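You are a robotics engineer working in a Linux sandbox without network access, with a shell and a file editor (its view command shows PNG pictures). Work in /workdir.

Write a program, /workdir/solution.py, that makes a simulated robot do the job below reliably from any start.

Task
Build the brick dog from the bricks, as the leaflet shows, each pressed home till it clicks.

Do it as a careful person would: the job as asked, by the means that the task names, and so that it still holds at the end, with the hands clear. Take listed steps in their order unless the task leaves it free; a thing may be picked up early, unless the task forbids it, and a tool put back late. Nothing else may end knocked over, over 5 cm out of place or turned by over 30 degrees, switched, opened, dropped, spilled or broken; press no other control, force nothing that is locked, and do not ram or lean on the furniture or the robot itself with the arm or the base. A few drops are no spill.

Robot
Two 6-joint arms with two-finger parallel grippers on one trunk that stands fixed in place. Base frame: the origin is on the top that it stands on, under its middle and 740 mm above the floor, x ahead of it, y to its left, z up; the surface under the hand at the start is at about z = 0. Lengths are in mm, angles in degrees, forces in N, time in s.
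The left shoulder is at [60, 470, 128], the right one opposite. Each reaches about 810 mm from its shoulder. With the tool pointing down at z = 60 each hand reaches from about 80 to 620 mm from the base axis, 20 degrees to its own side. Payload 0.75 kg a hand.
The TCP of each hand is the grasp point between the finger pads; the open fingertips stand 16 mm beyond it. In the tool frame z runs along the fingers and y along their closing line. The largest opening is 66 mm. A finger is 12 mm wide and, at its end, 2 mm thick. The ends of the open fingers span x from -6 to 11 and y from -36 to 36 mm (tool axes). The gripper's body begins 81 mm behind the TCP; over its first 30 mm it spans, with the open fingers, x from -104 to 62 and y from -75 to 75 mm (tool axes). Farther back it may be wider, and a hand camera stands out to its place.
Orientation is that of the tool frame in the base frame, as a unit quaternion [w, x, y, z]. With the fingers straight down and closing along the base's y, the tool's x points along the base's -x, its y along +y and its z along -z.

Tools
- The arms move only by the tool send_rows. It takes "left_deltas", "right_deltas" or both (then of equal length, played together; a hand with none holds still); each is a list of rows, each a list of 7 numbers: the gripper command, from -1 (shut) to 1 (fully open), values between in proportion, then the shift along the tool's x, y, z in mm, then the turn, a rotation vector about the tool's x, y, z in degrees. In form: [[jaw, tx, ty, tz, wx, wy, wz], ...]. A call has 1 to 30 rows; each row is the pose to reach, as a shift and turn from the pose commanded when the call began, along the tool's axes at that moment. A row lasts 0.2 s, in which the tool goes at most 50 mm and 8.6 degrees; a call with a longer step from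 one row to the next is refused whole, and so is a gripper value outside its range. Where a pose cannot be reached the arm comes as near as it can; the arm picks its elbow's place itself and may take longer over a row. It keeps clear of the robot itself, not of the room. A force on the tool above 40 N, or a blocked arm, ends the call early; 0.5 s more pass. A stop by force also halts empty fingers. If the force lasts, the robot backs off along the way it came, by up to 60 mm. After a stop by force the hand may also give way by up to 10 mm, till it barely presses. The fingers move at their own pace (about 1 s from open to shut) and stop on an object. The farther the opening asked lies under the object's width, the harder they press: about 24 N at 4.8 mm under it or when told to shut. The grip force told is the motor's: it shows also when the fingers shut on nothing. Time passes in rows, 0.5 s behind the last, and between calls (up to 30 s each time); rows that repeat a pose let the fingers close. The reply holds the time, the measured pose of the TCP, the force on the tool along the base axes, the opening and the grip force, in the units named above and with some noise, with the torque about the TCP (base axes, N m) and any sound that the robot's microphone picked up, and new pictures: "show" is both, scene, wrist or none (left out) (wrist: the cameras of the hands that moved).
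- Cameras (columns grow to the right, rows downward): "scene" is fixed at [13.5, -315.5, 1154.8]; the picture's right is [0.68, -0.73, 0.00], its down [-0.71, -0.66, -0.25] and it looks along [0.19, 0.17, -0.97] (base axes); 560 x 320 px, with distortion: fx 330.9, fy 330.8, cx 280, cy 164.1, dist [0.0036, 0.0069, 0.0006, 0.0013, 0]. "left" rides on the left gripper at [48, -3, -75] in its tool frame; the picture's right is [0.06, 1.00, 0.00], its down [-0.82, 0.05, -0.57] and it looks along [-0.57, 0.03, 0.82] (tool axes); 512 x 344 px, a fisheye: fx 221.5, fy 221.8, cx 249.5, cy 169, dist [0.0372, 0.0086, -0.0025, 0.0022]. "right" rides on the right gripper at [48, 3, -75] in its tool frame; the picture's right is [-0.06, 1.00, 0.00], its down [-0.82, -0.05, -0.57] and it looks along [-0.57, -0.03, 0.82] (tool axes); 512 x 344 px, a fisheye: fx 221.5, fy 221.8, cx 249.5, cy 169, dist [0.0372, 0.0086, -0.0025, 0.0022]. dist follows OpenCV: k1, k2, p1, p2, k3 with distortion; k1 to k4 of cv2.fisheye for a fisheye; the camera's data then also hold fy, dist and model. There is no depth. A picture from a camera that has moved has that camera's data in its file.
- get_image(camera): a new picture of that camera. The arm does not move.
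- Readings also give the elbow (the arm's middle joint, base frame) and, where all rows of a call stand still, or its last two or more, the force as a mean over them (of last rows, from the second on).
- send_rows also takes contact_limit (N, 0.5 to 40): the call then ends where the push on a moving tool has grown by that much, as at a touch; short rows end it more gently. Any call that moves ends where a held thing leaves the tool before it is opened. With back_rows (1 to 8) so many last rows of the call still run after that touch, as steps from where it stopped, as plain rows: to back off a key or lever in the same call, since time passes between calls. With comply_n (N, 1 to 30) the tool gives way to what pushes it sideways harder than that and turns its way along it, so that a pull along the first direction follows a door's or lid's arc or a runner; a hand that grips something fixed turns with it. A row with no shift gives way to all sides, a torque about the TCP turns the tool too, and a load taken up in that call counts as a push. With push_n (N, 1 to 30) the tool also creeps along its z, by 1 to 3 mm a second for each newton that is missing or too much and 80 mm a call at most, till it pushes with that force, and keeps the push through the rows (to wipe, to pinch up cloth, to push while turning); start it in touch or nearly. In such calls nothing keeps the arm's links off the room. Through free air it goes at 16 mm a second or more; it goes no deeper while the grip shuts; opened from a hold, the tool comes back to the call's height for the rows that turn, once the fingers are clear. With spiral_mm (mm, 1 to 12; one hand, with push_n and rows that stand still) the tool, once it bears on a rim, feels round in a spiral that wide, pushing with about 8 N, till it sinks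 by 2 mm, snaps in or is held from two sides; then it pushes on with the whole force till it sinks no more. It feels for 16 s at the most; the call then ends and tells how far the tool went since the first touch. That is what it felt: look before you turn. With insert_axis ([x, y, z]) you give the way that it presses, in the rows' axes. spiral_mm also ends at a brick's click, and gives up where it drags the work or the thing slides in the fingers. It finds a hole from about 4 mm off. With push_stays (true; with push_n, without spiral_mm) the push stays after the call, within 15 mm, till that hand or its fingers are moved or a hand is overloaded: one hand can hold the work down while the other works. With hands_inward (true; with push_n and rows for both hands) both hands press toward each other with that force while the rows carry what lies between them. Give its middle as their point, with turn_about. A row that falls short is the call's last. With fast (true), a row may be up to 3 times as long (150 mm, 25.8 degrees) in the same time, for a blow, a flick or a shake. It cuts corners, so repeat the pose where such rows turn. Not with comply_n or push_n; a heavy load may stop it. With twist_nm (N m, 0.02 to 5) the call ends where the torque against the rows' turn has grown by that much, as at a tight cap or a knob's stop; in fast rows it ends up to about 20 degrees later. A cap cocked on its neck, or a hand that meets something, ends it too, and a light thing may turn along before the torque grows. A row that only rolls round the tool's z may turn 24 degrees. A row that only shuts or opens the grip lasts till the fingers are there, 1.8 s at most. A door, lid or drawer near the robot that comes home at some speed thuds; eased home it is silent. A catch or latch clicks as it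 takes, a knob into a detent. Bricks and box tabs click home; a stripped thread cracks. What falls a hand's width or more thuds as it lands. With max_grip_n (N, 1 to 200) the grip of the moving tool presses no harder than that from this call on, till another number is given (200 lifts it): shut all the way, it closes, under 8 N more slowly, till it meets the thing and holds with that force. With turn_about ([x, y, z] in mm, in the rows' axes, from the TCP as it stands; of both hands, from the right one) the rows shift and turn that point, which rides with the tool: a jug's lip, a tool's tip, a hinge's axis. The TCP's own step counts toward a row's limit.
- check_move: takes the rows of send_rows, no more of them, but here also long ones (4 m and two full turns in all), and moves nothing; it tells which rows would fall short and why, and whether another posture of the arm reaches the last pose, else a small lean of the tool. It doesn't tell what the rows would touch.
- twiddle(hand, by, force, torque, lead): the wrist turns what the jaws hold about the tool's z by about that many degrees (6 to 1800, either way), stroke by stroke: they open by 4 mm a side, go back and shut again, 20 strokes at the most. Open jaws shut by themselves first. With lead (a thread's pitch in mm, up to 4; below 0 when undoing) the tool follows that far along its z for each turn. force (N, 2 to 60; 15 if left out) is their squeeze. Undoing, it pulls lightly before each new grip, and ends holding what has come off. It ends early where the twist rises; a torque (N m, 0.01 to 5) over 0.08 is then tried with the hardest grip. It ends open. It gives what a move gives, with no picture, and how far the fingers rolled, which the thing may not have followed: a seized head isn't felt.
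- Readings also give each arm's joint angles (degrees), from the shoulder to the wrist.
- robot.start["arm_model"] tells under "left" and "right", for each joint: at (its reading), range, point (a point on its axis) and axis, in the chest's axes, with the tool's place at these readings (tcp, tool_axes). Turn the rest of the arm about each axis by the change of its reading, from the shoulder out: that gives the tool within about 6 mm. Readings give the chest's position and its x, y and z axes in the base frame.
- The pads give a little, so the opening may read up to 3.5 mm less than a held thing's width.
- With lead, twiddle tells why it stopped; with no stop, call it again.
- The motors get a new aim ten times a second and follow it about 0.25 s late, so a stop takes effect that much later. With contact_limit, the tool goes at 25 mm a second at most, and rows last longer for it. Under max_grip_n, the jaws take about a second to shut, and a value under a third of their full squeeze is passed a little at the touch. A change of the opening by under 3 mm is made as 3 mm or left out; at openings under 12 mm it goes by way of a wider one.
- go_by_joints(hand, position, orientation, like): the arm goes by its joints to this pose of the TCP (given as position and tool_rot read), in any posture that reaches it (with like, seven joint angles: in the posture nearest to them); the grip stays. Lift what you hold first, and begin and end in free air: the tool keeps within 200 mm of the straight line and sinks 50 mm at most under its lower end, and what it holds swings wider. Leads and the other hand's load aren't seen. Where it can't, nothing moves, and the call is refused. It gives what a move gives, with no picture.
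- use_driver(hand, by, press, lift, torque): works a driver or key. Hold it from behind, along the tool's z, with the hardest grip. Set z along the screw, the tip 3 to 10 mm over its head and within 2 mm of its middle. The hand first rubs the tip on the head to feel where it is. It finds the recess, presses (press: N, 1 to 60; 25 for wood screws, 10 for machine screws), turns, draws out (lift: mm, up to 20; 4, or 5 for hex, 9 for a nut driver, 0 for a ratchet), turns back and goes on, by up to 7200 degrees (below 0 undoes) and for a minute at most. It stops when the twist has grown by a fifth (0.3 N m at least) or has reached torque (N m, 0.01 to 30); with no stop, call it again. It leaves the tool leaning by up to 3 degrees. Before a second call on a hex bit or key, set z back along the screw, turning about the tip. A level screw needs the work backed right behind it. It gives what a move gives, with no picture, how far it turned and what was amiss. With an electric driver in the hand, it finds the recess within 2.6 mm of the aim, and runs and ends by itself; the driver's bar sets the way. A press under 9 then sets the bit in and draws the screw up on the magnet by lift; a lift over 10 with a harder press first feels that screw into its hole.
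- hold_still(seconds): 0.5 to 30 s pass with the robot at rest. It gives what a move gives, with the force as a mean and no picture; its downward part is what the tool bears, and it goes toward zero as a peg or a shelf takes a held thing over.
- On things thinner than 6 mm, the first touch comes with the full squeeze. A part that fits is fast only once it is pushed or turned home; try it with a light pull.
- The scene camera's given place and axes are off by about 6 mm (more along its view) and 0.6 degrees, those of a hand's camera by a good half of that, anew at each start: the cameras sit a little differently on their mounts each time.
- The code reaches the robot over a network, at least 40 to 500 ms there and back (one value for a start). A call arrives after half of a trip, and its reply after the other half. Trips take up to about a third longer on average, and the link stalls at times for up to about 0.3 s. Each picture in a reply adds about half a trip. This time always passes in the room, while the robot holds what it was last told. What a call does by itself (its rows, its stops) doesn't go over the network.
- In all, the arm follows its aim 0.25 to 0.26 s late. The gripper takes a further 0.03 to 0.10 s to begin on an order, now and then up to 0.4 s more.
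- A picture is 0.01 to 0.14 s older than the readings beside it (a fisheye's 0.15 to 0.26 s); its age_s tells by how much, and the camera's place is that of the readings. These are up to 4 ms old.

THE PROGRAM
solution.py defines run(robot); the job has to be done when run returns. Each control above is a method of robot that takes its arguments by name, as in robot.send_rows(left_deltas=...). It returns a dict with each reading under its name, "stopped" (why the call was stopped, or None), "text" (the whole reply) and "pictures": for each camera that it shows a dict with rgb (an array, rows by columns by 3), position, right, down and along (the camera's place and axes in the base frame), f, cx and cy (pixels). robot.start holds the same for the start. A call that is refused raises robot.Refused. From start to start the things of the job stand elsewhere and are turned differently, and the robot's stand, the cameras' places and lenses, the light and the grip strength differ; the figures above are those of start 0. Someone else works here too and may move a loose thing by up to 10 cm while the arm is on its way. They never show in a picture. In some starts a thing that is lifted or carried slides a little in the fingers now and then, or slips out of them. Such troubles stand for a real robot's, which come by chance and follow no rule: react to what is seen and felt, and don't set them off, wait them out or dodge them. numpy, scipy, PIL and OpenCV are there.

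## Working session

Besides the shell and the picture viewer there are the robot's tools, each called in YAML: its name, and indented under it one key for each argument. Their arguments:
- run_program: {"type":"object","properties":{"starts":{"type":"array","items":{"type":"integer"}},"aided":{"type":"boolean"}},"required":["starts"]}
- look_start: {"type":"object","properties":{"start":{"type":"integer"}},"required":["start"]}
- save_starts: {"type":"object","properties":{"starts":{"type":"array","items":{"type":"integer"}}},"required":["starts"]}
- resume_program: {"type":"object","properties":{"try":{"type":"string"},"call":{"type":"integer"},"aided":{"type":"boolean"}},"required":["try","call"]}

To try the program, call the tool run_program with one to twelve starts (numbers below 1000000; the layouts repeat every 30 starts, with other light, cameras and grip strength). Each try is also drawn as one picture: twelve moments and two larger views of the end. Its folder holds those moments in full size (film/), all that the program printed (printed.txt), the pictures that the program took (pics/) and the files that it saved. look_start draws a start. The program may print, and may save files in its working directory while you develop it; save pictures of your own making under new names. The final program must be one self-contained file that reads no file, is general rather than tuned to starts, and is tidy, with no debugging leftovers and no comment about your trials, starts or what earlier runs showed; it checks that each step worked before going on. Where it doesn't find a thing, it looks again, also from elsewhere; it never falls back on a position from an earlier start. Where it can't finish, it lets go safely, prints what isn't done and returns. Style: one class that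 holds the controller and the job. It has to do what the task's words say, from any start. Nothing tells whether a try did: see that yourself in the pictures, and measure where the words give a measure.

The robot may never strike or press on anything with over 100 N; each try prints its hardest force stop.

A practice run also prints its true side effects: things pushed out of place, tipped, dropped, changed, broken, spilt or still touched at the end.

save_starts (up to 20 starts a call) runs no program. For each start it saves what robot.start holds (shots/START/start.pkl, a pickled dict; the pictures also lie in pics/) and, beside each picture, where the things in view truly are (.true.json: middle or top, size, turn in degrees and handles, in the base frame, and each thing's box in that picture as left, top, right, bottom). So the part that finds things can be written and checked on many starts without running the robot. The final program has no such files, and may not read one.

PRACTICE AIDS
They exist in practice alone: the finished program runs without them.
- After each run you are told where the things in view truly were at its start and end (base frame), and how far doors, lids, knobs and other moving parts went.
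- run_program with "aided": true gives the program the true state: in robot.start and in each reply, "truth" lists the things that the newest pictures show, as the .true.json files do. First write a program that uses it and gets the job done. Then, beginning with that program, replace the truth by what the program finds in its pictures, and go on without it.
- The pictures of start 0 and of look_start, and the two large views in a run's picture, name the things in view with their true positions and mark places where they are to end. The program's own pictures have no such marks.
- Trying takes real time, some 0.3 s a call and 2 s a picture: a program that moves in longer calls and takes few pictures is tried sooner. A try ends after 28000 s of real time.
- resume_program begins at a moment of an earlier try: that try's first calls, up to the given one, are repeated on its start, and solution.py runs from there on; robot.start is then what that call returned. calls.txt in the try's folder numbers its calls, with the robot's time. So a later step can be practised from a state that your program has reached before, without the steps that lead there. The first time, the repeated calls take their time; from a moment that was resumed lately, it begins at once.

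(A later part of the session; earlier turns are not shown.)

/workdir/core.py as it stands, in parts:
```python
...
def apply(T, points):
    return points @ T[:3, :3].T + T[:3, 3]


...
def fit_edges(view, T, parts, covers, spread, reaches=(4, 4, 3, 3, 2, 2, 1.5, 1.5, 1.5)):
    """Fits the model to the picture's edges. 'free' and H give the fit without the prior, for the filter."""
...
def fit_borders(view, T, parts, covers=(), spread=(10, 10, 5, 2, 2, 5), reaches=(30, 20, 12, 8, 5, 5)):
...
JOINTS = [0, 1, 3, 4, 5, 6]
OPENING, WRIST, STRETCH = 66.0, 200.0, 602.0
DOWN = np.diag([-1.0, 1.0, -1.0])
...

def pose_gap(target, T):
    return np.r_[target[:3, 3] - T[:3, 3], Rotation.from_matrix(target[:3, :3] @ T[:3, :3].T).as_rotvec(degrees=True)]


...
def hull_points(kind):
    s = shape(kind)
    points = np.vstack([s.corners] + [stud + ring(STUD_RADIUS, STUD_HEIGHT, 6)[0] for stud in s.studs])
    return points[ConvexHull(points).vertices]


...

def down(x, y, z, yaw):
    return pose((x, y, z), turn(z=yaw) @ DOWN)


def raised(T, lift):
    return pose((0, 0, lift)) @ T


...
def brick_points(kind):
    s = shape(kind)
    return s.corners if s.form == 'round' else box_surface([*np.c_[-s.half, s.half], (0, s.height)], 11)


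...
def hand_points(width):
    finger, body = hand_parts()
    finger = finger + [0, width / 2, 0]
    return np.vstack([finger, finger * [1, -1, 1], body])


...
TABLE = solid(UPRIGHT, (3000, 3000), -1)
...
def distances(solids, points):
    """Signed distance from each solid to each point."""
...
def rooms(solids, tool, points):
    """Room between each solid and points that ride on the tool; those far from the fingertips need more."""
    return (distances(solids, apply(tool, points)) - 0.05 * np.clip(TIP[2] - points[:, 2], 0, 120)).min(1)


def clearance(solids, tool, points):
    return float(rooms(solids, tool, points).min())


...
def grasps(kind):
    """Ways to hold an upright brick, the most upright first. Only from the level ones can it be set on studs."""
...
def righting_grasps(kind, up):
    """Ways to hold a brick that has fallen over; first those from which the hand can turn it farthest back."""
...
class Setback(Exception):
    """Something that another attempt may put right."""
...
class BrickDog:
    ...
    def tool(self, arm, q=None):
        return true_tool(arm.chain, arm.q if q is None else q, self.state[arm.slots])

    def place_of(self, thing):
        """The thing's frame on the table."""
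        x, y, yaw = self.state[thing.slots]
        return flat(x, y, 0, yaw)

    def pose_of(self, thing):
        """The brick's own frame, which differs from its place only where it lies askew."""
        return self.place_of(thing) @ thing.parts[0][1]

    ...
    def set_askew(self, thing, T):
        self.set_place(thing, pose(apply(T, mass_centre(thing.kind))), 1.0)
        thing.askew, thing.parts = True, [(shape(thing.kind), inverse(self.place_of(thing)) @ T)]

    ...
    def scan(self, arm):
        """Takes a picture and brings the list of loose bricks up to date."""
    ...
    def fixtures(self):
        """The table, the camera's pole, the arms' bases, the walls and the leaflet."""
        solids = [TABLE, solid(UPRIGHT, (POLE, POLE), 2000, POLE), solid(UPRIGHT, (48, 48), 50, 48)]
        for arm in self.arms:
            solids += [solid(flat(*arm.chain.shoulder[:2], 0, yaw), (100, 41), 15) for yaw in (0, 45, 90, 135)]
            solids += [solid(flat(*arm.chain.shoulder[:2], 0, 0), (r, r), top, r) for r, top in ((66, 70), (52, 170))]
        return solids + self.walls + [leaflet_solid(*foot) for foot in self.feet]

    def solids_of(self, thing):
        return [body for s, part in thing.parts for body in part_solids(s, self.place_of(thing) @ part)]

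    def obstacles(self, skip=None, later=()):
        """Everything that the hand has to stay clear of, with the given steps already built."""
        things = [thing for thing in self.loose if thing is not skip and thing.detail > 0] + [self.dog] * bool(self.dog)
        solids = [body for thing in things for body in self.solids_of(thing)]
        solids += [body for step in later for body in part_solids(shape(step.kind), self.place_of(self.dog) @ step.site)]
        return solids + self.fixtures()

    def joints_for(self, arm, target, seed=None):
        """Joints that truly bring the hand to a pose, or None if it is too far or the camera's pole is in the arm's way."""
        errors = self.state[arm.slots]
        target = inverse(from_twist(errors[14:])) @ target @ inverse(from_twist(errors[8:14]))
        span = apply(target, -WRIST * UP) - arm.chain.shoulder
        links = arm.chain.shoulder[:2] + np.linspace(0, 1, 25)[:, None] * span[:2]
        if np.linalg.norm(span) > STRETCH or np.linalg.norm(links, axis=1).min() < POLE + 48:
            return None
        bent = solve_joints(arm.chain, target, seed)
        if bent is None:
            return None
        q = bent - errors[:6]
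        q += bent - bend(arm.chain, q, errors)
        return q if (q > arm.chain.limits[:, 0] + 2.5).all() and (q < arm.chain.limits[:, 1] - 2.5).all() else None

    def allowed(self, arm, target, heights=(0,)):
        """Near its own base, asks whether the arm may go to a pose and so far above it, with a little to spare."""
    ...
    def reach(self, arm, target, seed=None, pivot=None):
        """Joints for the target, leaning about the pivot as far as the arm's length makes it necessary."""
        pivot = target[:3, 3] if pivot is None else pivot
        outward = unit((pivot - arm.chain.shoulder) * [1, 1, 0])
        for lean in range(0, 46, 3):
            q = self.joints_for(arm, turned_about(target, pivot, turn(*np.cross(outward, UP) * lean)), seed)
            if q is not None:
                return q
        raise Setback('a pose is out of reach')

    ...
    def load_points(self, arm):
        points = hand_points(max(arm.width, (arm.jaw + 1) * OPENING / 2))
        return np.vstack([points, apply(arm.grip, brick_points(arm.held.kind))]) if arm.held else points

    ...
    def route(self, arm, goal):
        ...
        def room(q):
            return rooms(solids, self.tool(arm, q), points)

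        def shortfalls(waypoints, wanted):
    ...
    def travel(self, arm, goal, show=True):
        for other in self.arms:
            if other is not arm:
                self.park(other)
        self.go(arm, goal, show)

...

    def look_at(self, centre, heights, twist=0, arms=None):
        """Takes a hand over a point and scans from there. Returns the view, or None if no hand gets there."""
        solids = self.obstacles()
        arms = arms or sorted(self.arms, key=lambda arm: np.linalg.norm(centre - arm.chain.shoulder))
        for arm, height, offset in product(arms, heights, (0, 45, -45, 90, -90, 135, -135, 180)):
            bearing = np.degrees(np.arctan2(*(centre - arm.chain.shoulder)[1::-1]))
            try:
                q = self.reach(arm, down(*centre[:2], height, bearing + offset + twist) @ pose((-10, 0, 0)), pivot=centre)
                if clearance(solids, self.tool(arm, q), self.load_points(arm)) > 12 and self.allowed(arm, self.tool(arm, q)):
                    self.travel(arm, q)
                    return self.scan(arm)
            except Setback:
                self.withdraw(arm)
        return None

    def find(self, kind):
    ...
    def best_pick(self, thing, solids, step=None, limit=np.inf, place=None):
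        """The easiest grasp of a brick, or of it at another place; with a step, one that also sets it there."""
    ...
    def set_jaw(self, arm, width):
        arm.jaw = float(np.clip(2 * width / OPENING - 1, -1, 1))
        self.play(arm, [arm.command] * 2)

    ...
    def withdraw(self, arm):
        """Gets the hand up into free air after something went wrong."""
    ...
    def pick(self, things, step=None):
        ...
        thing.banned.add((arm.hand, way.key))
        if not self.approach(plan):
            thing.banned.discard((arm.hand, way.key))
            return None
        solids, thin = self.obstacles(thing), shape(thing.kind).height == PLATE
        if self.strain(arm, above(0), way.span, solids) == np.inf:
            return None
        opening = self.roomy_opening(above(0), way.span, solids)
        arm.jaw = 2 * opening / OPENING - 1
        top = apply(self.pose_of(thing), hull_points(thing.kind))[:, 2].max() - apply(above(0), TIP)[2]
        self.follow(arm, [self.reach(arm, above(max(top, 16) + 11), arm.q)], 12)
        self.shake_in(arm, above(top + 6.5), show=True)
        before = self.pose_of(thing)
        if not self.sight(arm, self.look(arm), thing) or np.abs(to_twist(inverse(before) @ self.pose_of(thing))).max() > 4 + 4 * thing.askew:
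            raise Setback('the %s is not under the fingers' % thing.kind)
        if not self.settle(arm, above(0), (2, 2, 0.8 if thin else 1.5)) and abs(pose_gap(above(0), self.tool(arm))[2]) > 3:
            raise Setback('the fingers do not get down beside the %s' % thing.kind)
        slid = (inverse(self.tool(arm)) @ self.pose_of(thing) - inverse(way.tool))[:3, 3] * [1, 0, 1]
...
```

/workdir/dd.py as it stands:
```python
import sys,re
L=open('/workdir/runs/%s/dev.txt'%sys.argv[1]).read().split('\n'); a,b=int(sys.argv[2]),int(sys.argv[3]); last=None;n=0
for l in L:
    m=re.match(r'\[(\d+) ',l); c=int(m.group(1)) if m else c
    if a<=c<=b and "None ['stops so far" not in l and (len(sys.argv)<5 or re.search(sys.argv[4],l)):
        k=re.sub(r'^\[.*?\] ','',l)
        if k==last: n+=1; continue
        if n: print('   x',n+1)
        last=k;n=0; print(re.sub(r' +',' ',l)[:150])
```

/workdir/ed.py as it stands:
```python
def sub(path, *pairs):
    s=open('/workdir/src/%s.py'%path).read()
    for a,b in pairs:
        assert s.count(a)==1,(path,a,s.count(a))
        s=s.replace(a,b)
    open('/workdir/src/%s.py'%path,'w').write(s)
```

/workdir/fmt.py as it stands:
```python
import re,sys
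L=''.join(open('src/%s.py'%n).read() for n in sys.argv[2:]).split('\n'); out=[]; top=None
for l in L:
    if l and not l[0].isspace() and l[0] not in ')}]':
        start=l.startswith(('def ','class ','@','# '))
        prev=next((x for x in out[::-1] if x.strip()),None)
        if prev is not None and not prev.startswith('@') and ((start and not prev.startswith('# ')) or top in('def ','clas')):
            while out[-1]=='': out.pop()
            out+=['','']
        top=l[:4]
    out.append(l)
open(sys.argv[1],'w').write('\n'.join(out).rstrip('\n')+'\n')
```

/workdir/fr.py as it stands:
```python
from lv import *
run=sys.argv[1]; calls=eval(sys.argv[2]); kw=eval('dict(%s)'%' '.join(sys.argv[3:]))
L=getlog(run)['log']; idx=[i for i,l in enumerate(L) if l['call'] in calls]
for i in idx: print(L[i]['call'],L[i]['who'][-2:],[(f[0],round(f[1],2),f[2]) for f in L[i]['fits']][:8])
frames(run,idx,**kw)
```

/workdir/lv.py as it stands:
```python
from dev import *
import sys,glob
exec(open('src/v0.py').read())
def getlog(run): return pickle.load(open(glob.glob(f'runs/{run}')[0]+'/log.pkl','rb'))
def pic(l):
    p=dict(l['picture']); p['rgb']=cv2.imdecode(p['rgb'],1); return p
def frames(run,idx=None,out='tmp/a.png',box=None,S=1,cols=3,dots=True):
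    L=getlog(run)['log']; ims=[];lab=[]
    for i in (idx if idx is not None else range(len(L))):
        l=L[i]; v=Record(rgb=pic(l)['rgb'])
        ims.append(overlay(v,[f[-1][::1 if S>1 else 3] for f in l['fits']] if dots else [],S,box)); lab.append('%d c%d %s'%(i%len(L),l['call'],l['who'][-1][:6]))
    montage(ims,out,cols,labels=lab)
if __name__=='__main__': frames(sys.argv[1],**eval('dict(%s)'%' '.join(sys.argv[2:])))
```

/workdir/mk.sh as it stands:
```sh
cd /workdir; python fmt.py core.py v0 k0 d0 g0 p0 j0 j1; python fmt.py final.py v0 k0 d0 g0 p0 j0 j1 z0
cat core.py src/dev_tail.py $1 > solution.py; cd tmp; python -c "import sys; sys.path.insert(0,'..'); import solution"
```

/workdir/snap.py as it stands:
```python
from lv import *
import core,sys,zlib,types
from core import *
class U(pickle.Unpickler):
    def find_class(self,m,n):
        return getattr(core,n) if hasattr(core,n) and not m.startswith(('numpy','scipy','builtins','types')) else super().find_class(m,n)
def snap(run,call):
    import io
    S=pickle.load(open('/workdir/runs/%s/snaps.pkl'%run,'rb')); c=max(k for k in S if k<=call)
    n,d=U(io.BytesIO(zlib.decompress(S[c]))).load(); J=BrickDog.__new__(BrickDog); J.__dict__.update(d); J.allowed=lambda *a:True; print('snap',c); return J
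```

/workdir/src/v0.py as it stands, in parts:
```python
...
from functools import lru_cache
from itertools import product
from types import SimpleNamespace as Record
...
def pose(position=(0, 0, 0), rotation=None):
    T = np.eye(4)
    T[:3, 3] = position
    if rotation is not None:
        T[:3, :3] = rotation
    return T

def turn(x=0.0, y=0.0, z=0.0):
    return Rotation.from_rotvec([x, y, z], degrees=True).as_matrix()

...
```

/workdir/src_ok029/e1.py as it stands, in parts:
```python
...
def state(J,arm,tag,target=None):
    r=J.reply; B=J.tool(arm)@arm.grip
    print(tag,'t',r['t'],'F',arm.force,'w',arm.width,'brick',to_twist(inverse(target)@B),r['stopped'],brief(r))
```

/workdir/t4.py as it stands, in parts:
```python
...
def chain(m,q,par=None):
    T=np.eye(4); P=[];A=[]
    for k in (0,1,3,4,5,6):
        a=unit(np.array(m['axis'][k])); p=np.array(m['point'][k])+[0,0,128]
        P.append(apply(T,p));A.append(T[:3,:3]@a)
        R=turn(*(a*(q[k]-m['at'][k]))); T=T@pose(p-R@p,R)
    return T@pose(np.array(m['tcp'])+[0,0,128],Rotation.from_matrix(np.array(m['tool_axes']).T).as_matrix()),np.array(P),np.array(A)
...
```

View /workdir/tmp/a.png

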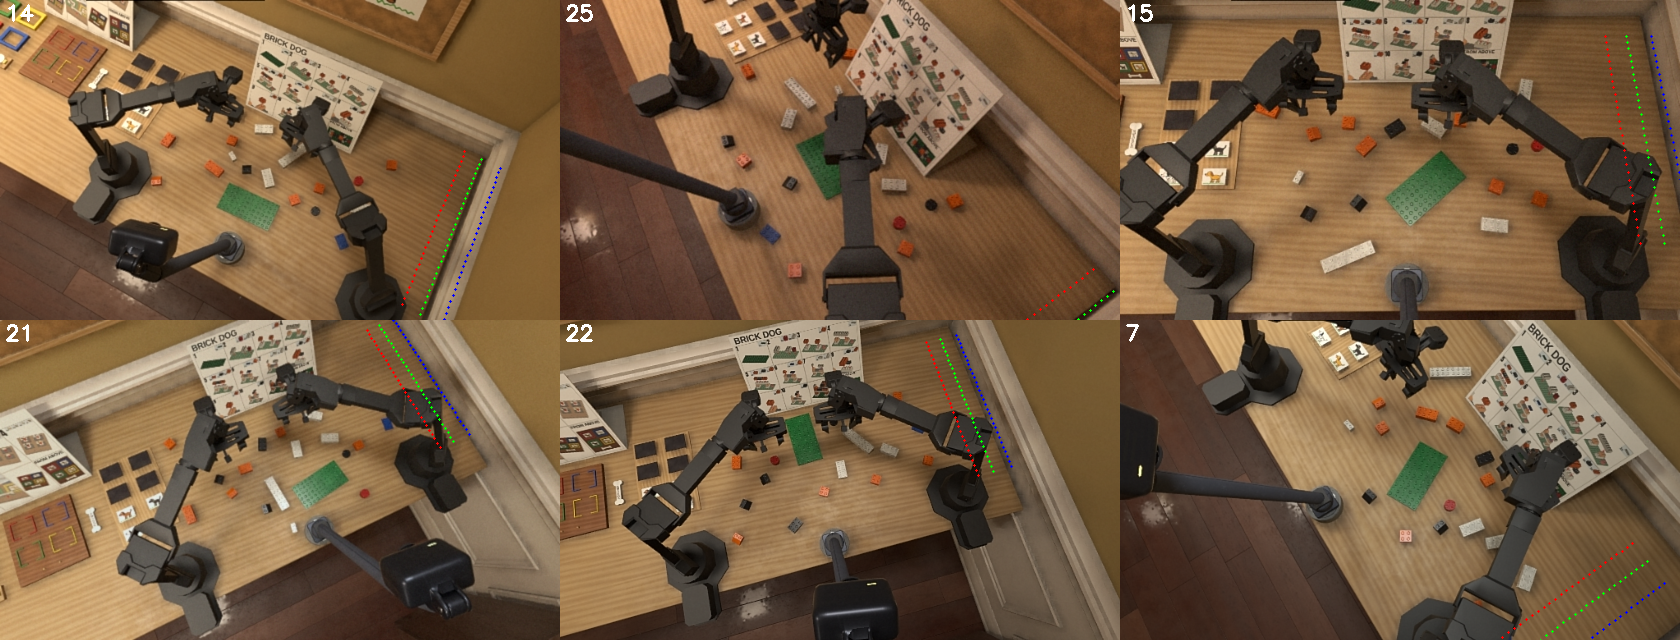

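```bash
cd /workdir && head -20 src/v0.py && cat ed.py && python - <<'E'
from ed import sub
sub('k0',('def pose_gap(target, T):','''def elbow_of(chain, q):
    swing, lean = (turn(*axis * angle) for axis, angle in zip(chain.axes[:2], q - chain.at))
    return chain.shoulder + swing @ lean @ (chain.points[2] - chain.shoulder)

def pose_gap(target, T):'''),("OPENING, WRIST, STRETCH = 66.0, 200.0, 602.0","OPENING, WRIST, STRETCH, ELBOW = 66.0, 200.0, 602.0, 52.0"))
sub('j0',('''    def joints_for(self, arm, target, seed=None):
        """Joints that truly bring the hand to a pose, or None if it is too far or the camera's pole is in the arm's way."""''',
'''    def elbow_room(self, arm, q):
        return distances([TABLE] + self.walls, elbow_of(arm.chain, q)[None]).min() - ELBOW

    def joints_for(self, arm, target, seed=None):
        """Joints that truly bring the hand to a pose, or None if it is too far or the pole or a wall is in the arm's way."""'''),
('''        return q if (q > arm.chain.limits[:, 0] + 2.5).all() and (q < arm.chain.limits[:, 1] - 2.5).all() else None''',
'''        within = (q > arm.chain.limits[:, 0] + 2.5).all() and (q < arm.chain.limits[:, 1] - 2.5).all()
        return q if within and self.elbow_room(arm, q) > 0 else None'''),
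('''"""Joints for the target, leaning about the pivot as far as the arm's length makes it necessary."""''','''"""Joints for the target, leaning about the pivot as far as the arm's length or its elbow makes it necessary."""'''),
("for lean in range(0, 46, 3):","for lean in sorted(range(45, -25, -3), key=abs):"),
("            return rooms(solids, self.tool(arm, q), points)\n","            return np.r_[rooms(solids, self.tool(arm, q), points), self.elbow_room(arm, q) + 10]\n"))
sub('j1',('''    def look_at(self, centre, heights, twist=0, arms=None):
        """Takes a hand over a point and scans from there. Returns the view, or None if no hand gets there."""
        solids = self.obstacles()
        arms = arms or sorted(self.arms, key=lambda arm: np.linalg.norm(centre - arm.chain.shoulder))
        for arm, height, offset in product(arms, heights, (0, 45, -45, 90, -90, 135, -135, 180)):
            bearing = np.degrees(np.arctan2(*(centre - arm.chain.shoulder)[1::-1]))
            try:
                q = self.reach(arm, down(*centre[:2], height, bearing + offset + twist) @ pose((-10, 0, 0)), pivot=centre)
                if clearance(solids, self.tool(arm, q), self.load_points(arm)) > 12 and self.allowed(arm, self.tool(arm, q)):
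                    self.travel(arm, q)
                    return self.scan(arm)
            except Setback:
                self.withdraw(arm)
        return None
''','''    def viewpoints(self, centre, heights, twist, arms):
        """Arms and their joints with the hand free over a point."""
        solids = self.obstacles()
        for arm, height, offset in product(arms, heights, (0, 45, -45, 90, -90, 135, -135, 180)):
            bearing = np.degrees(np.arctan2(*(centre - arm.chain.shoulder)[1::-1]))
            try:
                q = self.reach(arm, down(*centre[:2], height, bearing + offset + twist) @ pose((-10, 0, 0)), pivot=centre)
            except Setback:
                continue
            if clearance(solids, self.tool(arm, q), self.load_points(arm)) > 12 and self.allowed(arm, self.tool(arm, q)):
                yield arm, q

    def look_at(self, centre, heights, twist=0, arms=None):
        """Takes a hand over a point and scans from there. Returns the view, or None if no hand gets there."""
        arms = arms or sorted(self.arms, key=lambda arm: np.linalg.norm(centre - arm.chain.shoulder))
        for arm, q in islice(self.viewpoints(centre, heights, twist, arms), 3):
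            try:
                self.travel(arm, q)
                return self.scan(arm)
            except Setback:
                self.withdraw(arm)
        return None
'''),
("        arm.jaw = 2 * opening / OPENING - 1\n        top","        arm.jaw = jaw_for(opening)\n        top"),
("        arm.jaw = 2 * opening / OPENING - 1\n        target","        arm.jaw = jaw_for(opening)\n        target"),
("arm.jaw = float(np.clip(2 * width / OPENING - 1, -1, 1))","arm.jaw = jaw_for(width)"))
sub('g0',("def down(x, y, z, yaw):","def jaw_for(width):\n    return float(np.clip(2 * width / OPENING - 1, -1, 1))\n\ndef down(x, y, z, yaw):"))
sub('v0',("from itertools import product","from itertools import islice, product"))
E
sh mk.sh; python dd.py 037_start14 0 120 | cut -c1-220 | head -70
```

```text
"""Builds the brick dog of the leaflet on its base plate, with the hand cameras as the only guide. Units: mm, degrees, N."""
import re
from functools import lru_cache
from itertools import product
from types import SimpleNamespace as Record

import cv2
import numpy as np
from scipy.ndimage import gaussian_filter
from scipy.spatial import ConvexHull
from scipy.spatial.transform import Rotation

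PITCH, BRICK, PLATE, GAP = 16.0, 19.2, 6.4, 0.1
STUD_HEIGHT, STUD_RADIUS, STUD_BORE, SLOPE_LIP, WALL = 4.3, 4.7, 2.9, 6.7, 2.6
KINDS = {  # colour, studs along and across, height, form
    'base': ('green', 12, 6, PLATE, 'box'),
    'red round': ('red', 2, 2, BRICK, 'round'),
    'white 2x4': ('white', 4, 2, BRICK, 'box'),
    'white 2x8': ('white', 8, 2, BRICK, 'box'),
    'white 1x2': ('white', 1, 2, BRICK, 'box'),
def sub(path, *pairs):
    s=open('/workdir/src/%s.py'%path).read()
    for a,b in pairs:
        assert s.count(a)==1,(path,a,s.count(a))
        s=s.replace(a,b)
    open('/workdir/src/%s.py'%path,'w').write(s)
[26 70] SURVEYED known 18 unknown 7 foot [ 484. -625. 1021.]
[26 70] plan white 2x8 [392.28 -35.31 -24.81] right cost 0.0/0.0 (0, 0, 0, 0) 
[36 101] DROP white 2x8 [390. -20. 111.] [ 0. -0.92 0.4 ]
[37 102] SETBACK dropped
[37 102] look at [390.27 -18.2 ] 170
[38 107] fallen? 12 [432.51 62.57 24.48] [ 0.04 0.83 0.55 17.91] 0.77 11.6
[38 107] look at [429.24 57.54] 108
[40 119] fallen? 10 [421.47 69.42 11.82] [-0.02 0.07 -1. 23.75] 0.71 8.7
[40 119] look at [429.24 57.54] 108
[42 128] fallen? 9 [417.25 68.48 40.86] [ 0.19 0.95 -0.26 43.96] 0.74 9.9
[42 128] look at [429.24 57.54] 108
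[45 140] fallen? 10 [421.12 71.13 31.47] [-0.29 0.92 -0.25 34.42] 0.8 11.4
[45 140] CONFIRM [429.24 57.54 23.39] [422.97 67.15 12.07] [-0. 0.01 -1. 24.03] False
[45 140] look at [422.97 67.15] 140
[46 148] SETBACK there is no way to grasp the white 2x8
[46 148] look at [422.97 67.15] 140
[47 153] SETBACK there is no way to grasp the white 2x8
[47 153] look at [422.97 67.15] 140
[48 159] SETBACK there is no way to grasp the white 2x8
[48 159] look at [422.97 67.15] 140
[49 163] SETBACK there is no way to grasp the white 2x8
[49 163] look at [422.97 67.15] 140
[52 175] SETBACK there is no way to grasp the white 2x8
[52 175] look at [422.97 67.15] 140
[53 179] SETBACK there is no way to grasp the white 2x8
[53 179] look at [422.97 67.15] 140
[54 182] SETBACK there is no way to grasp the white 2x8
[54 182] look at [422.97 67.15] 140
[55 186] SETBACK there is no way to grasp the white 2x8
[55 186] look at [422.97 67.15] 140
[57 194] SETBACK there is no way to grasp the white 2x8
[57 194] look at [422.97 67.15] 140
[58 196] SETBACK there is no way to grasp the white 2x8
[58 196] look at [422.97 67.15] 140
[59 199] SETBACK there is no way to grasp the white 2x8
[59 199] look at [422.97 67.15] 140
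[62 212] SETBACK there is no way to grasp the white 2x8
[62 212] look at [422.97 67.15] 140
[63 215] SETBACK there is no way to grasp the white 2x8
[63 215] look at [422.97 67.15] 140
[64 219] SETBACK there is no way to grasp the white 2x8
[64 219] look at [422.97 67.15] 140
[65 223] SETBACK there is no way to grasp the white 2x8
[65 223] look at [422.97 67.15] 140
[66 230] SETBACK there is no way to grasp the white 2x8
[66 230] look at [422.97 67.15] 140
[67 233] SETBACK there is no way to grasp the white 2x8
[67 233] look at [422.97 67.15] 140
[68 236] SETBACK there is no way to grasp the white 2x8
[68 236] look at [422.97 67.15] 140
[70 247] SETBACK there is no way to grasp the white 2x8
[70 247] look at [422.97 67.15] 140
[71 249] SETBACK there is no way to grasp the white 2x8
[71 249] look at [422.97 67.15] 140
[72 253] SETBACK there is no way to grasp the white 2x8
[72 253] look at [422.97 67.15] 140
[73 257] SETBACK there is no way to grasp the white 2x8
[73 257] look at [422.97 67.15] 140
[74 261] SETBACK there is no way to grasp the white 2x8
[75 263] look at [422.97 67.15] 140
[76 268] SETBACK there is no way to grasp the white 2x8
[76 268] look at [422.97 67.15] 140
[77 272] SETBACK there is no way to grasp the white 2x8
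[77 272] look at [422.97 67.15] 140
[78 276] SETBACK there is no way to grasp the white 2x8
[78 276] look at [422.97 67.15] 140
[81 288] SETBACK there is no way to grasp the white 2x8
[81 288] DEFEAT gave up on the white 2x8
[81 288] plan black round [ 245.08 -188.22 -15.8 ] right cost 0.1/0.0 (90, 0, 0, 0) 
[91 319] DROP black round [ 150. -180. 113.] [ 0.84 -0. 0.54]
```

```bash
cd /workdir && cat > t25.py <<'E'
import sys,re,glob,os; sys.path.insert(0,'.')
from snap import *
from collections import Counter
np.set_printoptions(suppress=True,precision=2,linewidth=160)
for run in ('037_start14','037_start6'):
    last=None
    for l in open('runs/%s/dev.txt'%run):
        if 'no way to grasp' in l:
            k=l.split('grasp the ')[1].strip()
            if k==last: continue
            last=k; c=int(l[1:].split()[0]); J=snap(run,c)
            for t in J.loose:
                if t.kind==k and (t.askew or not any(o.askew for o in J.loose)) and t.known:
                    P=J.pose_of(t); print(run,k,P[:3,3],P[2,:3],'low',apply(P,hull_points(k))[:,2].min(),t.askew)
                    names=[]; S=[]
                    for o in J.loose+[J.dog]:
                        if o is not t and (o.detail>0 or o is J.dog):
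                            for b in J.solids_of(o): S.append(b); names.append('%s%s%s'%(o.kind,'' if o.known else '?',J.state[o.slots[:2]].round()))
                    for i,b in enumerate(J.fixtures()): S.append(b); names.append('fix%d'%i)
                    C=Counter(); best=[]
                    for way in (grasps(k) if P[2,2]>.8 else righting_grasps(k,tuple(P[2,:3]))):
                        for arm in J.arms:
                            T=P@way.tool
                            if J.joints_for(arm,T) is None: C['reach']+=1; continue
                            r=rooms(S,raised(T,2),hand_points(way.span+8)); C[names[r.argmin()] if r.min()<.5 else 'ok']+=1; best.append((round(r.min(),1),names[r.argmin()],way.key))
                    print('   ',dict(C),sorted(best)[-2:])
E
python t25.py
```

```text
snap 46
037_start14 white 2x8 [423.07  67.2   24.03] [-0.    0.01 -1.  ] low 0.26149644387320237 True
    {'orange 2x2[336. 186.]': 1, 'reach': 86, 'white 2x4[427. 107.]': 16, 'fix32': 1} [(np.float64(-7.6), 'white 2x4[427. 107.]', (1, -1, 0, 1)), (np.float64(-7.3), 'white 2x4[427. 107.]', (1, -1, -8, 0))]
snap 329
037_start14 black 2x3 [452.54  39.85  23.96] [-0. -0. -1.] low 0.44294726855100564 True
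    {'reach': 145, 'white 2x8[424.  68.]': 37, 'fix32': 26} [(np.float64(-9.6), 'white 2x8[424.  68.]', (1, -1, -24, 0)), (np.float64(-8.6), 'white 2x8[424.  68.]', (1, -1, -16, 0))]
snap 588
037_start14 orange slope [317.36 165.23  14.92] [-0.64  0.01 -0.77] low -0.6448283239776842 True
    {'white 2x4[252. -14.]': 4, 'white 1x2[283. 154.]': 29, 'reach': 18, 'fix0': 1} [(np.float64(-4.2), 'white 1x2[283. 154.]', (0, -1, 32, 0)), (np.float64(-4.1), 'white 1x2[283. 154.]', (0, -1, 40, 0))]
snap 106
037_start6 black round [ 164.51 -190.43    3.84] [-0.02 -0.   -1.  ] low -7.142783239330384 True
    {'fix0': 318, 'reach': 286, 'base?[ 317. -112.]': 17, 'blue plate[ 287. -267.]': 3} [(np.float64(0.0), 'fix0', (6, -1, 0, 0)), (np.float64(0.0), 'fix0', (6, 1, 0, 0))]
snap 373
037_start6 blue plate [166.62 -98.45   4.12] [ 0.04 -0.   -1.  ] low -7.303675102666568 True
    {'reach': 58, 'fix0': 126, 'base?[ 321. -110.]': 8, 'fix2': 8, 'fix1': 8} [(np.float64(0.3), 'fix0', (1, 1, 0, 1)), (np.float64(0.3), 'fix0', (1, 1, 0, 1))]
```

```bash
cd /workdir && python dd.py 037_start6 20 110 | cut -c1-200 | grep -v "look at" | awk '!(/SETBACK the plate/ && n++>1)' | head -64; cat tr.py
```

```text
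[26 72] SURVEYED known 17 unknown 14 foot [ 545. -726. 1061.]
[26 72] plan white 2x8 [412.22 106.21 68.73] left cost 3.3/1.8 (180, 0, -16, 0) 
[46 132] lying aside 0.24 above 3.23 [-0.2 -0.09 3.23 0.11 0.19 0.04] F 5.8 n 8 m 0.63 0.65
[53 140] press 11/0.0 11/-0.0 19/0.1 19/0.2 24/0.2 34/0.4 -0/0.2
[54 140] lying aside 0.34 above 2.92 [-0.25 -0.13 2.92 0.09 0.08 0.09] F -0.2 n 8 m 0.63 0.66
[59 154] rejected base 0.54 1782 [-1.53 -0.85 1.73 1.36 0.97 0.25]
   x 2
[59 154] SETBACK the plate is not where it was
[61 161] rejected base 0.55 1831 [-0.11 1.03 2.67 1.42 0.74 -0.06]
[61 161] rejected base 0.55 1830 [-0.12 1.03 2.68 1.42 0.74 -0.06]
[61 161] SETBACK the plate is not where it was
[63 168] rejected base 0.54 1836 [-0.05 1.16 2.9 1.39 0.6 -0.21]
[63 168] rejected base 0.54 1835 [-0.05 1.16 2.9 1.39 0.6 -0.21]
[65 174] rejected base 0.54 1844 [-0.02 0.91 3.17 1.44 0.54 -0.23]
[65 174] rejected base 0.54 1846 [-0.01 0.9 3.16 1.43 0.54 -0.23]
[67 181] rejected base 0.54 1829 [ 0.33 1.1 2.46 1.37 0.65 -0.28]
[67 181] rejected base 0.54 1827 [ 0.33 1.09 2.45 1.37 0.64 -0.28]
[69 188] rejected base 0.54 1814 [ 0.18 0.97 2.45 1.29 0.57 -0.21]
[69 188] rejected base 0.54 1813 [ 0.18 0.97 2.45 1.29 0.57 -0.2 ]
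[71 195] rejected base 0.55 1778 [-0.08 0.99 2.34 1.41 0.47 -0.39]
[71 195] rejected base 0.55 1778 [-0.08 1. 2.35 1.42 0.47 -0.38]
[73 201] rejected base 0.54 1822 [ 0.24 1.43 2.7 1.49 0.45 -0.29]
[73 201] rejected base 0.54 1821 [ 0.24 1.43 2.71 1.49 0.44 -0.29]
[75 208] rejected base 0.54 1827 [ 0.24 0.94 2.59 1.34 0.47 -0.33]
[75 208] rejected base 0.54 1832 [ 0.24 0.94 2.6 1.35 0.47 -0.33]
[77 215] rejected base 0.55 1843 [ 0.13 0.79 2.93 1.43 0.47 -0.32]
[77 215] rejected base 0.55 1847 [ 0.13 0.8 2.93 1.43 0.48 -0.32]
[79 222] rejected base 0.54 1853 [ 0.52 1.04 2.64 1.47 0.44 -0.29]
[79 222] rejected base 0.55 1850 [ 0.52 1.03 2.64 1.47 0.43 -0.29]
[81 228] rejected base 0.54 1865 [ 0.22 1.09 2.37 1.25 0.47 -0.29]
[81 228] rejected base 0.54 1863 [ 0.23 1.09 2.37 1.25 0.46 -0.29]
[83 235] rejected base 0.55 1840 [ 0.07 0.99 2.92 1.49 0.45 -0.12]
[83 235] rejected base 0.55 1848 [ 0.08 0.98 2.9 1.48 0.45 -0.11]
[85 242] rejected base 0.54 1836 [ 0.5 0.89 2.82 1.19 0.42 -0.06]
[85 242] rejected base 0.54 1835 [ 0.5 0.89 2.82 1.19 0.42 -0.06]
[86 245] DEFEAT gave up on the white 2x8
[86 245] plan black round [ 162.87 -191.17 -38.54] right cost 0.1/0.0 (90, 0, 0, 0) 
[87 249] rejected base 0.49 1862 [-0.19 0.54 3.23 1.74 0.28 -0.5 ]
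[94 269] DROP black round [ 170. -200. 111.] [-0.88 0.02 0.47]
[95 270] SETBACK dropped
[96 275] rejected base 0.51 1978 [-0.58 0.32 2.93 1.48 0.29 -0.49]
[96 275] rejected base 0.51 1978 [-0.58 0.32 2.93 1.47 0.29 -0.49]
[96 275] fallen? 6 [ 164.01 -188.87 2.99] [-0. -0. -1. 7.91] 0.61 4.9
[97 279] rejected base 0.49 1288 [-0.91 0.84 2.57 1.79 0.03 -0.75]
[97 279] fallen? 6 [ 164.03 -188.59 3.4 ] [ 0. -0. -1. 8.32] 0.64 4.9
[98 284] fallen? 6 [ 162.79 -189.47 5.14] [ 0. 0. -1. 10.06] 0.64 4.9
[100 294] fallen? 6 [ 164.35 -191.65 1.46] [ 0. 0. -1. 6.38] 0.65 5.2
[100 294] CONFIRM [ 164.01 -188.87 2.99] [ 164.01 -188.87 2.99] [-0. -0. -1. 7.91] False
[100 294] plan black round [ 164.01 -188.87 0. ] right cost 25.4/22.6 (11, -1, 32, 0) ASKEW [-0. -0. -1. 7.91]
[103 307] plan black round [ 164.08 -191.45 0. ] right cost 41.3/38.0 (5, 1, 0, 0) ASKEW [ 0. -0. -1. 5.]
[106 326] SETBACK there is no way to grasp the black round
[107 332] SETBACK there is no way to grasp the black round
[108 338] SETBACK there is no way to grasp the black round
[109 343] SETBACK there is no way to grasp the black round
from lv import *
run=sys.argv[1]; a,b=int(sys.argv[2]),int(sys.argv[3]); pat=sys.argv[4]
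import re
for l in getlog(run)['log']:
    if a<=l['call']<=b and l['truth']:
        T=l['truth']; T=T if isinstance(T,list) else sum((v if isinstance(v,list) else v['things'] for v in T.values()),[])
        if len(sys.argv)>5: print(T[0]); break
        print(l['call'],l['who'][-1],'; '.join('%s %s %s'%(NAMES.get(t['name'],t['name']),np.round(t['centre'],1),{k:v for k,v in t.items() if k in('yaw','tilt')}) for t in T if re.search(pat,NAMES.get(t['name'],t['name']))))
```

```bash
cd /workdir && python tr.py 037_start6 40 110 "base|2x8" | cut -c1-200 | awk 'NR<9 || NR%6==0'; python fr.py 037_start6 "(46,54,59,61,63,87)" "S=1"; sed -n 50,62p runs/037_start6/calls.txt
```

```text
46 take_stock base [ 311. -112.    5.] {'yaw': -89.0, 'tilt': 0}; white 2x8 [ 279. -112.   21.] {'yaw': -89.0, 'tilt': 0}
54 take_stock base [ 310. -111.    5.] {'yaw': -89.0, 'tilt': 0}; white 2x8 [ 278. -111.   21.] {'yaw': -89.0, 'tilt': 0}
59 standing base [ 310. -111.    5.] {'yaw': -89.0, 'tilt': 0}; white 2x8 [ 278. -111.   21.] {'yaw': -89.0, 'tilt': 0}
60 scan base [ 310. -111.    5.] {'yaw': -89.0, 'tilt': 0}; white 2x8 [ 278. -111.   21.] {'yaw': -89.0, 'tilt': 0}
61 standing base [ 310. -111.    5.] {'yaw': -89.0, 'tilt': 0}; white 2x8 [ 278. -111.   21.] {'yaw': -89.0, 'tilt': 0}
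62 scan base [ 310. -111.    5.] {'yaw': -89.0, 'tilt': 0}; white 2x8 [ 278. -111.   21.] {'yaw': -89.0, 'tilt': 0}
63 standing base [ 310. -111.    5.] {'yaw': -89.0, 'tilt': 0}; white 2x8 [ 278. -111.   21.] {'yaw': -89.0, 'tilt': 0}
64 scan base [ 310. -111.    5.] {'yaw': -89.0, 'tilt': 0}; white 2x8 [ 278. -111.   21.] {'yaw': -89.0, 'tilt': 0}
68 scan base [ 310. -111.    5.] {'yaw': -89.0, 'tilt': 0}; white 2x8 [ 278. -111.   21.] {'yaw': -89.0, 'tilt': 0}
74 scan base [ 310. -111.    5.] {'yaw': -89.0, 'tilt': 0}; white 2x8 [ 278. -111.   21.] {'yaw': -89.0, 'tilt': 0}
80 scan base [ 310. -111.    5.] {'yaw': -89.0, 'tilt': 0}; white 2x8 [ 278. -111.   21.] {'yaw': -89.0, 'tilt': 0}
86 scan base [ 310. -111.    5.] {'yaw': -89.0, 'tilt': 0}; white 2x8 [ 278. -111.   21.] {'yaw': -89.0, 'tilt': 0}
46 ['take_stock', 'take_stock'] [('held', 0.63, 626), ('base', 0.65, 652)]
54 ['take_stock', 'take_stock'] [('held', 0.63, 626), ('base', 0.66, 630)]
59 ['standing', 'standing'] [('base', 0.54, 1782), ('base', 0.54, 1782), ('base', 0.29, 1911)]
61 ['standing', 'standing'] [('base', 0.55, 1831), ('base', 0.55, 1830), ('base', 0.29, 1947)]
63 ['standing', 'standing'] [('base', 0.54, 1836), ('base', 0.54, 1835), ('base', 0.29, 1943)]
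87 ['approach', 'scan'] [('base', 0.49, 1862), ('black round', 0.57, 193)]
50 135.9 s send_rows
51 136.7 s send_rows
52 137.5 s send_rows
53 139.8 s send_rows
54 139.8 s get_image
55 141.3 s send_rows
56 143.3 s send_rows
57 148.6 s send_rows
58 150.0 s send_rows
59 154.4 s send_rows
60 157.6 s send_rows
61 161.1 s send_rows
62 164.3 s send_rows
```

```bash
cd /workdir && python - <<'E'
from ed import sub
sub('j0',('''    def set_askew(self, thing, T):
''','''    def set_askew(self, thing, T):
        T = raised(T, max(0, -apply(T, hull_points(thing.kind))[:, 2].min()))
'''),
('''    def covers(self, arm, T, thing=None):''','''    def firm_parts(self, thing):
        """The parts whose places are sure: of the dog, only those that have clicked."""
        return thing.parts[:max(self.joints, 0) + 1]

    def covers(self, arm, T, thing=None):'''),
('''        if self.dog and self.dog is not thing:
            dog =''','''        if self.dog and self.dog is thing:
            covers += thing.parts[len(self.firm_parts(thing)):]
        elif self.dog:
            dog ='''),
('''        starts = [T]
        if slack is not None:
            starts.append(fit_borders(view, T, thing.parts, self''','''        starts, parts = [T], self.firm_parts(thing)
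        if slack is not None:
            starts.append(fit_borders(view, T, parts, self'''),
("fits = [fit_edges(view, start, thing.parts, self","fits = [fit_edges(view, start, parts, self"))
sub('j1',('''        for thing in things:
            thing.banned = set()
        self.look_at(self.place_of(things[0])[:3, 3], (140, 180, 230), 50 * things[0].looks)
        things[0].looks += 1
        raise Setback('there is no way to grasp the %s' % things[0].kind)
''','''        thing = min(things, key=lambda thing: thing.looks)
        thing.banned, thing.looks = set(), thing.looks + 1
        for other in self.neighbours(thing) if thing.looks > 1 else ():
            plan = self.best_pick(other, self.obstacles(other))
            if plan:
                return plan
        self.look_at(self.place_of(thing)[:3, 3], (140, 180, 230), 50 * thing.looks)
        raise Setback('there is no way to grasp the %s' % thing.kind)

    def neighbours(self, thing):
        """The bricks that may be in the fingers' way, the nearest first."""
        def gap(other):
            return distances(self.solids_of(other), apply(self.pose_of(thing), brick_points(thing.kind))).min()
        return sorted((other for other in self.loose if other.known and other is not thing and gap(other) < 25), key=gap)
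'''))
E
sh mk.sh; python dd.py 037_start14 110 165 | cut -c1-200 | grep -v "look at\|reply" | tail -32;  python dd.py 037_start1 0 2000 "DROP|DEFEAT|DONE|CONFIRM|SETB" | cut -c1-200 | head -50
```

```text
[111 389] at [ 110.81 -159.41 80.39]
   x 5
[120 447] fallen? 6 [ 123.72 -171.96 2.67] [-0. 0. 1. -2.25] 0.46 3.7
   x 3
[123 459] fallen? 6 [ 123.86 -170.84 4.19] [ 0. 0. 1. -0.73] 0.53 4.5
[124 465] fallen? 6 [ 123.9 -170.5 3.96] [ 0. 0. 1. -0.96] 0.56 4.9
   x 2
[126 474] fallen? 6 [ 123.95 -170.68 3.74] [ 0. 0. 1. -1.18] 0.54 4.9
[126 474] CONFIRM [ 123.72 -171.96 2.67] [ 123.9 -170.5 3.96] [ 0. 0. 1. -0.96] False
[126 474] plan black round [ 123.9 -170.49 -0.09] right cost 0.1/0.0 (90, 0, 0, 0) 
   x 14
[140 511] lying aside 1.71 above 2.35 [-0.82 -1.42 2.35 -0.45 0.25 0.36] F 1.0 n 2 m 0.47 0.54
   x 3
[143 514] press 1/3.0 4/5.7 -1/5.7
[144 514] lying aside 2.92 above -3.19 [-0.83 -2.77 -3.19 -1.2 0.37 0.12] F -0.9 n 2 m 0.50 0.53
   x 4
[148 525] lying aside 0.30 above 2.19 [ 0.02 0.25 2.19 -0.58 0.13 0.3 ] F 0.7 n 2 m 0.50 0.53
   x 3
[151 528] press 1/3.4 3/6.2 -1/7.3
[152 528] lying aside 1.07 above -5.07 [ 0.05 -1.05 -5.07 -1.64 0.33 0.14] F -0.8 n 2 m 0.50 0.52
   x 6
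[158 544] TOP PRESS 1 standing None
[158 544] SETBACK the black round has come off again
   x 3
[161 556] fallen? 0
   x 2
[163 563] fallen? 0
   x 2
[165 574] fallen? 0
[39 104] DROP black slope [130. 80. 107.] [-0. -0.95 0.32]
[40 107] SETBACK dropped
[48 143] CONFIRM [130.74 -45.59 25.62] NO
[63 212] CONFIRM [ 117.6 -193.7 15.83] NO
[97 342] CONFIRM [335.04 471.84 11.94] NO
[101 362] CONFIRM [500.17 460.3 9.7 ] NO
[112 413] DEFEAT the black slope is nowhere to be seen
[122 444] DROP orange 2x2 [ 230. -260. 107.] [-0.87 -0. 0.5 ]
[123 446] SETBACK dropped
[129 472] CONFIRM [ 315.97 -146.41 10.65] [ 315.17 -147.49 11.3 ] [-0. 0. 1. -0.66] False
[163 550] DONE 1 orange 2x2 pushes 0 pops 0 asks 9
[174 587] DROP white 1x2 [130. 80. 113.] [-0.91 0.01 0.4 ]
[175 589] SETBACK dropped
[180 613] CONFIRM [156.97 129.01 7.71] [156.93 129.58 9.28] [-1. -0. 0. 9.27] False
[188 636] SETBACK the place on the table is not free
[200 679] CONFIRM [136.97 62.32 12.45] [137.08 61.67 13.65] [ 0. -0. 1. 1.69] False
[222 738] DONE 2 white 1x2 pushes 0 pops 0 asks 9
[241 776] DROP white 2x4 [150. 0. 113.] [-0. 0.84 0.55]
[242 778] SETBACK dropped
[247 802] CONFIRM [149.96 41.05 13.02] [150.46 40.05 12. ] [-0. 0. -1. 23.96] False
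[267 874] CONFIRM [194.2 75.2 13.3] [194.77 75.4 12.79] [0. 0. 1. 0.83] False
[295 920] DONE 3 white 2x4 pushes 0 pops 0 asks 25
[321 954] DROP blue plate [170. 20. 103.] [0.05 0.92 0.4 ]
[322 955] SETBACK dropped
[325 968] CONFIRM [-37.61 -27.15 20.4 ] NO
[329 988] CONFIRM [193.34 70.87 6.53] [193.48 71.15 3.89] [ 0. 0. -1. 8.81] False
[341 1028] SETBACK the place on the table is not free
[354 1082] CONFIRM [163.18 64.18 4.08] [163.18 64.18 4.08] [-0. 0. 1. -0.84] False
[391 1183] DONE 4 blue plate pushes 0 pops 0 asks 41
[401 1214] DROP red round [ 290. -220. 107.] [-0.99 -0. 0.12]
[402 1216] SETBACK dropped
[407 1241] CONFIRM [ 214.38 -233.95 11.62] [ 214.63 -232.5 11.98] [ 0. -0. 1. 0.02] False
[431 1303] DONE 5 red round pushes 0 pops 0 asks 41
```

```bash
cd /workdir && python dd.py 037_start1 36 50 | cut -c1-160; python fr.py 037_start1 "(41,42,43,44,45,46)" "S=1"
```

```text
[39 104] DROP black slope [130. 80. 107.] [-0. -0.95 0.32]
[40 107] SETBACK dropped
[40 107] look at [129.14 77.54] 170
[42 113] fallen? 12 [130.74 -45.59 25.62] [-0.77 -0.01 0.64 16.09] 0.63 5.0
[42 113] look at [130.74 -45.59] 111
[44 124] fallen? 8 [134.49 -58.84 19.87] [-0.61 -0.79 0.08 17.36] 0.58 3.9
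[44 124] look at [130.74 -45.59] 111
[46 132] fallen? 12 [130.15 -55.6 18.95] [ 0.58 -0.03 0.81 10.66] 0.42 3.0
[46 132] look at [130.74 -45.59] 111
[48 143] fallen? 11 [132.79 -55.33 25.66] [-0.33 0.21 0.92 13.82] 0.38 2.2
[48 143] CONFIRM [130.74 -45.59 25.62] NO
[48 143] look at [129.14 77.54] 170
[50 154] fallen? 0
[50 154] look at [129.14 77.54] 170
42 ['look_at', 'scan'] [('base', 0.53, 1137), ('orange 2x2', 0.49, 244), ('orange 2x2', 0.47, 243), ('orange 2x2', 0.56, 243), ('orange slope', 0.62, 198), ('FALLEN', 0.63, 167)]
44 ['look_at', 'scan'] [('base', 0.61, 860), ('FALLEN', 0.58, 219)]
46 ['look_at', 'scan'] [('base', 0.0, 0), ('orange 2x2', 0.74, 249), ('FALLEN', 0.42, 180)]
```

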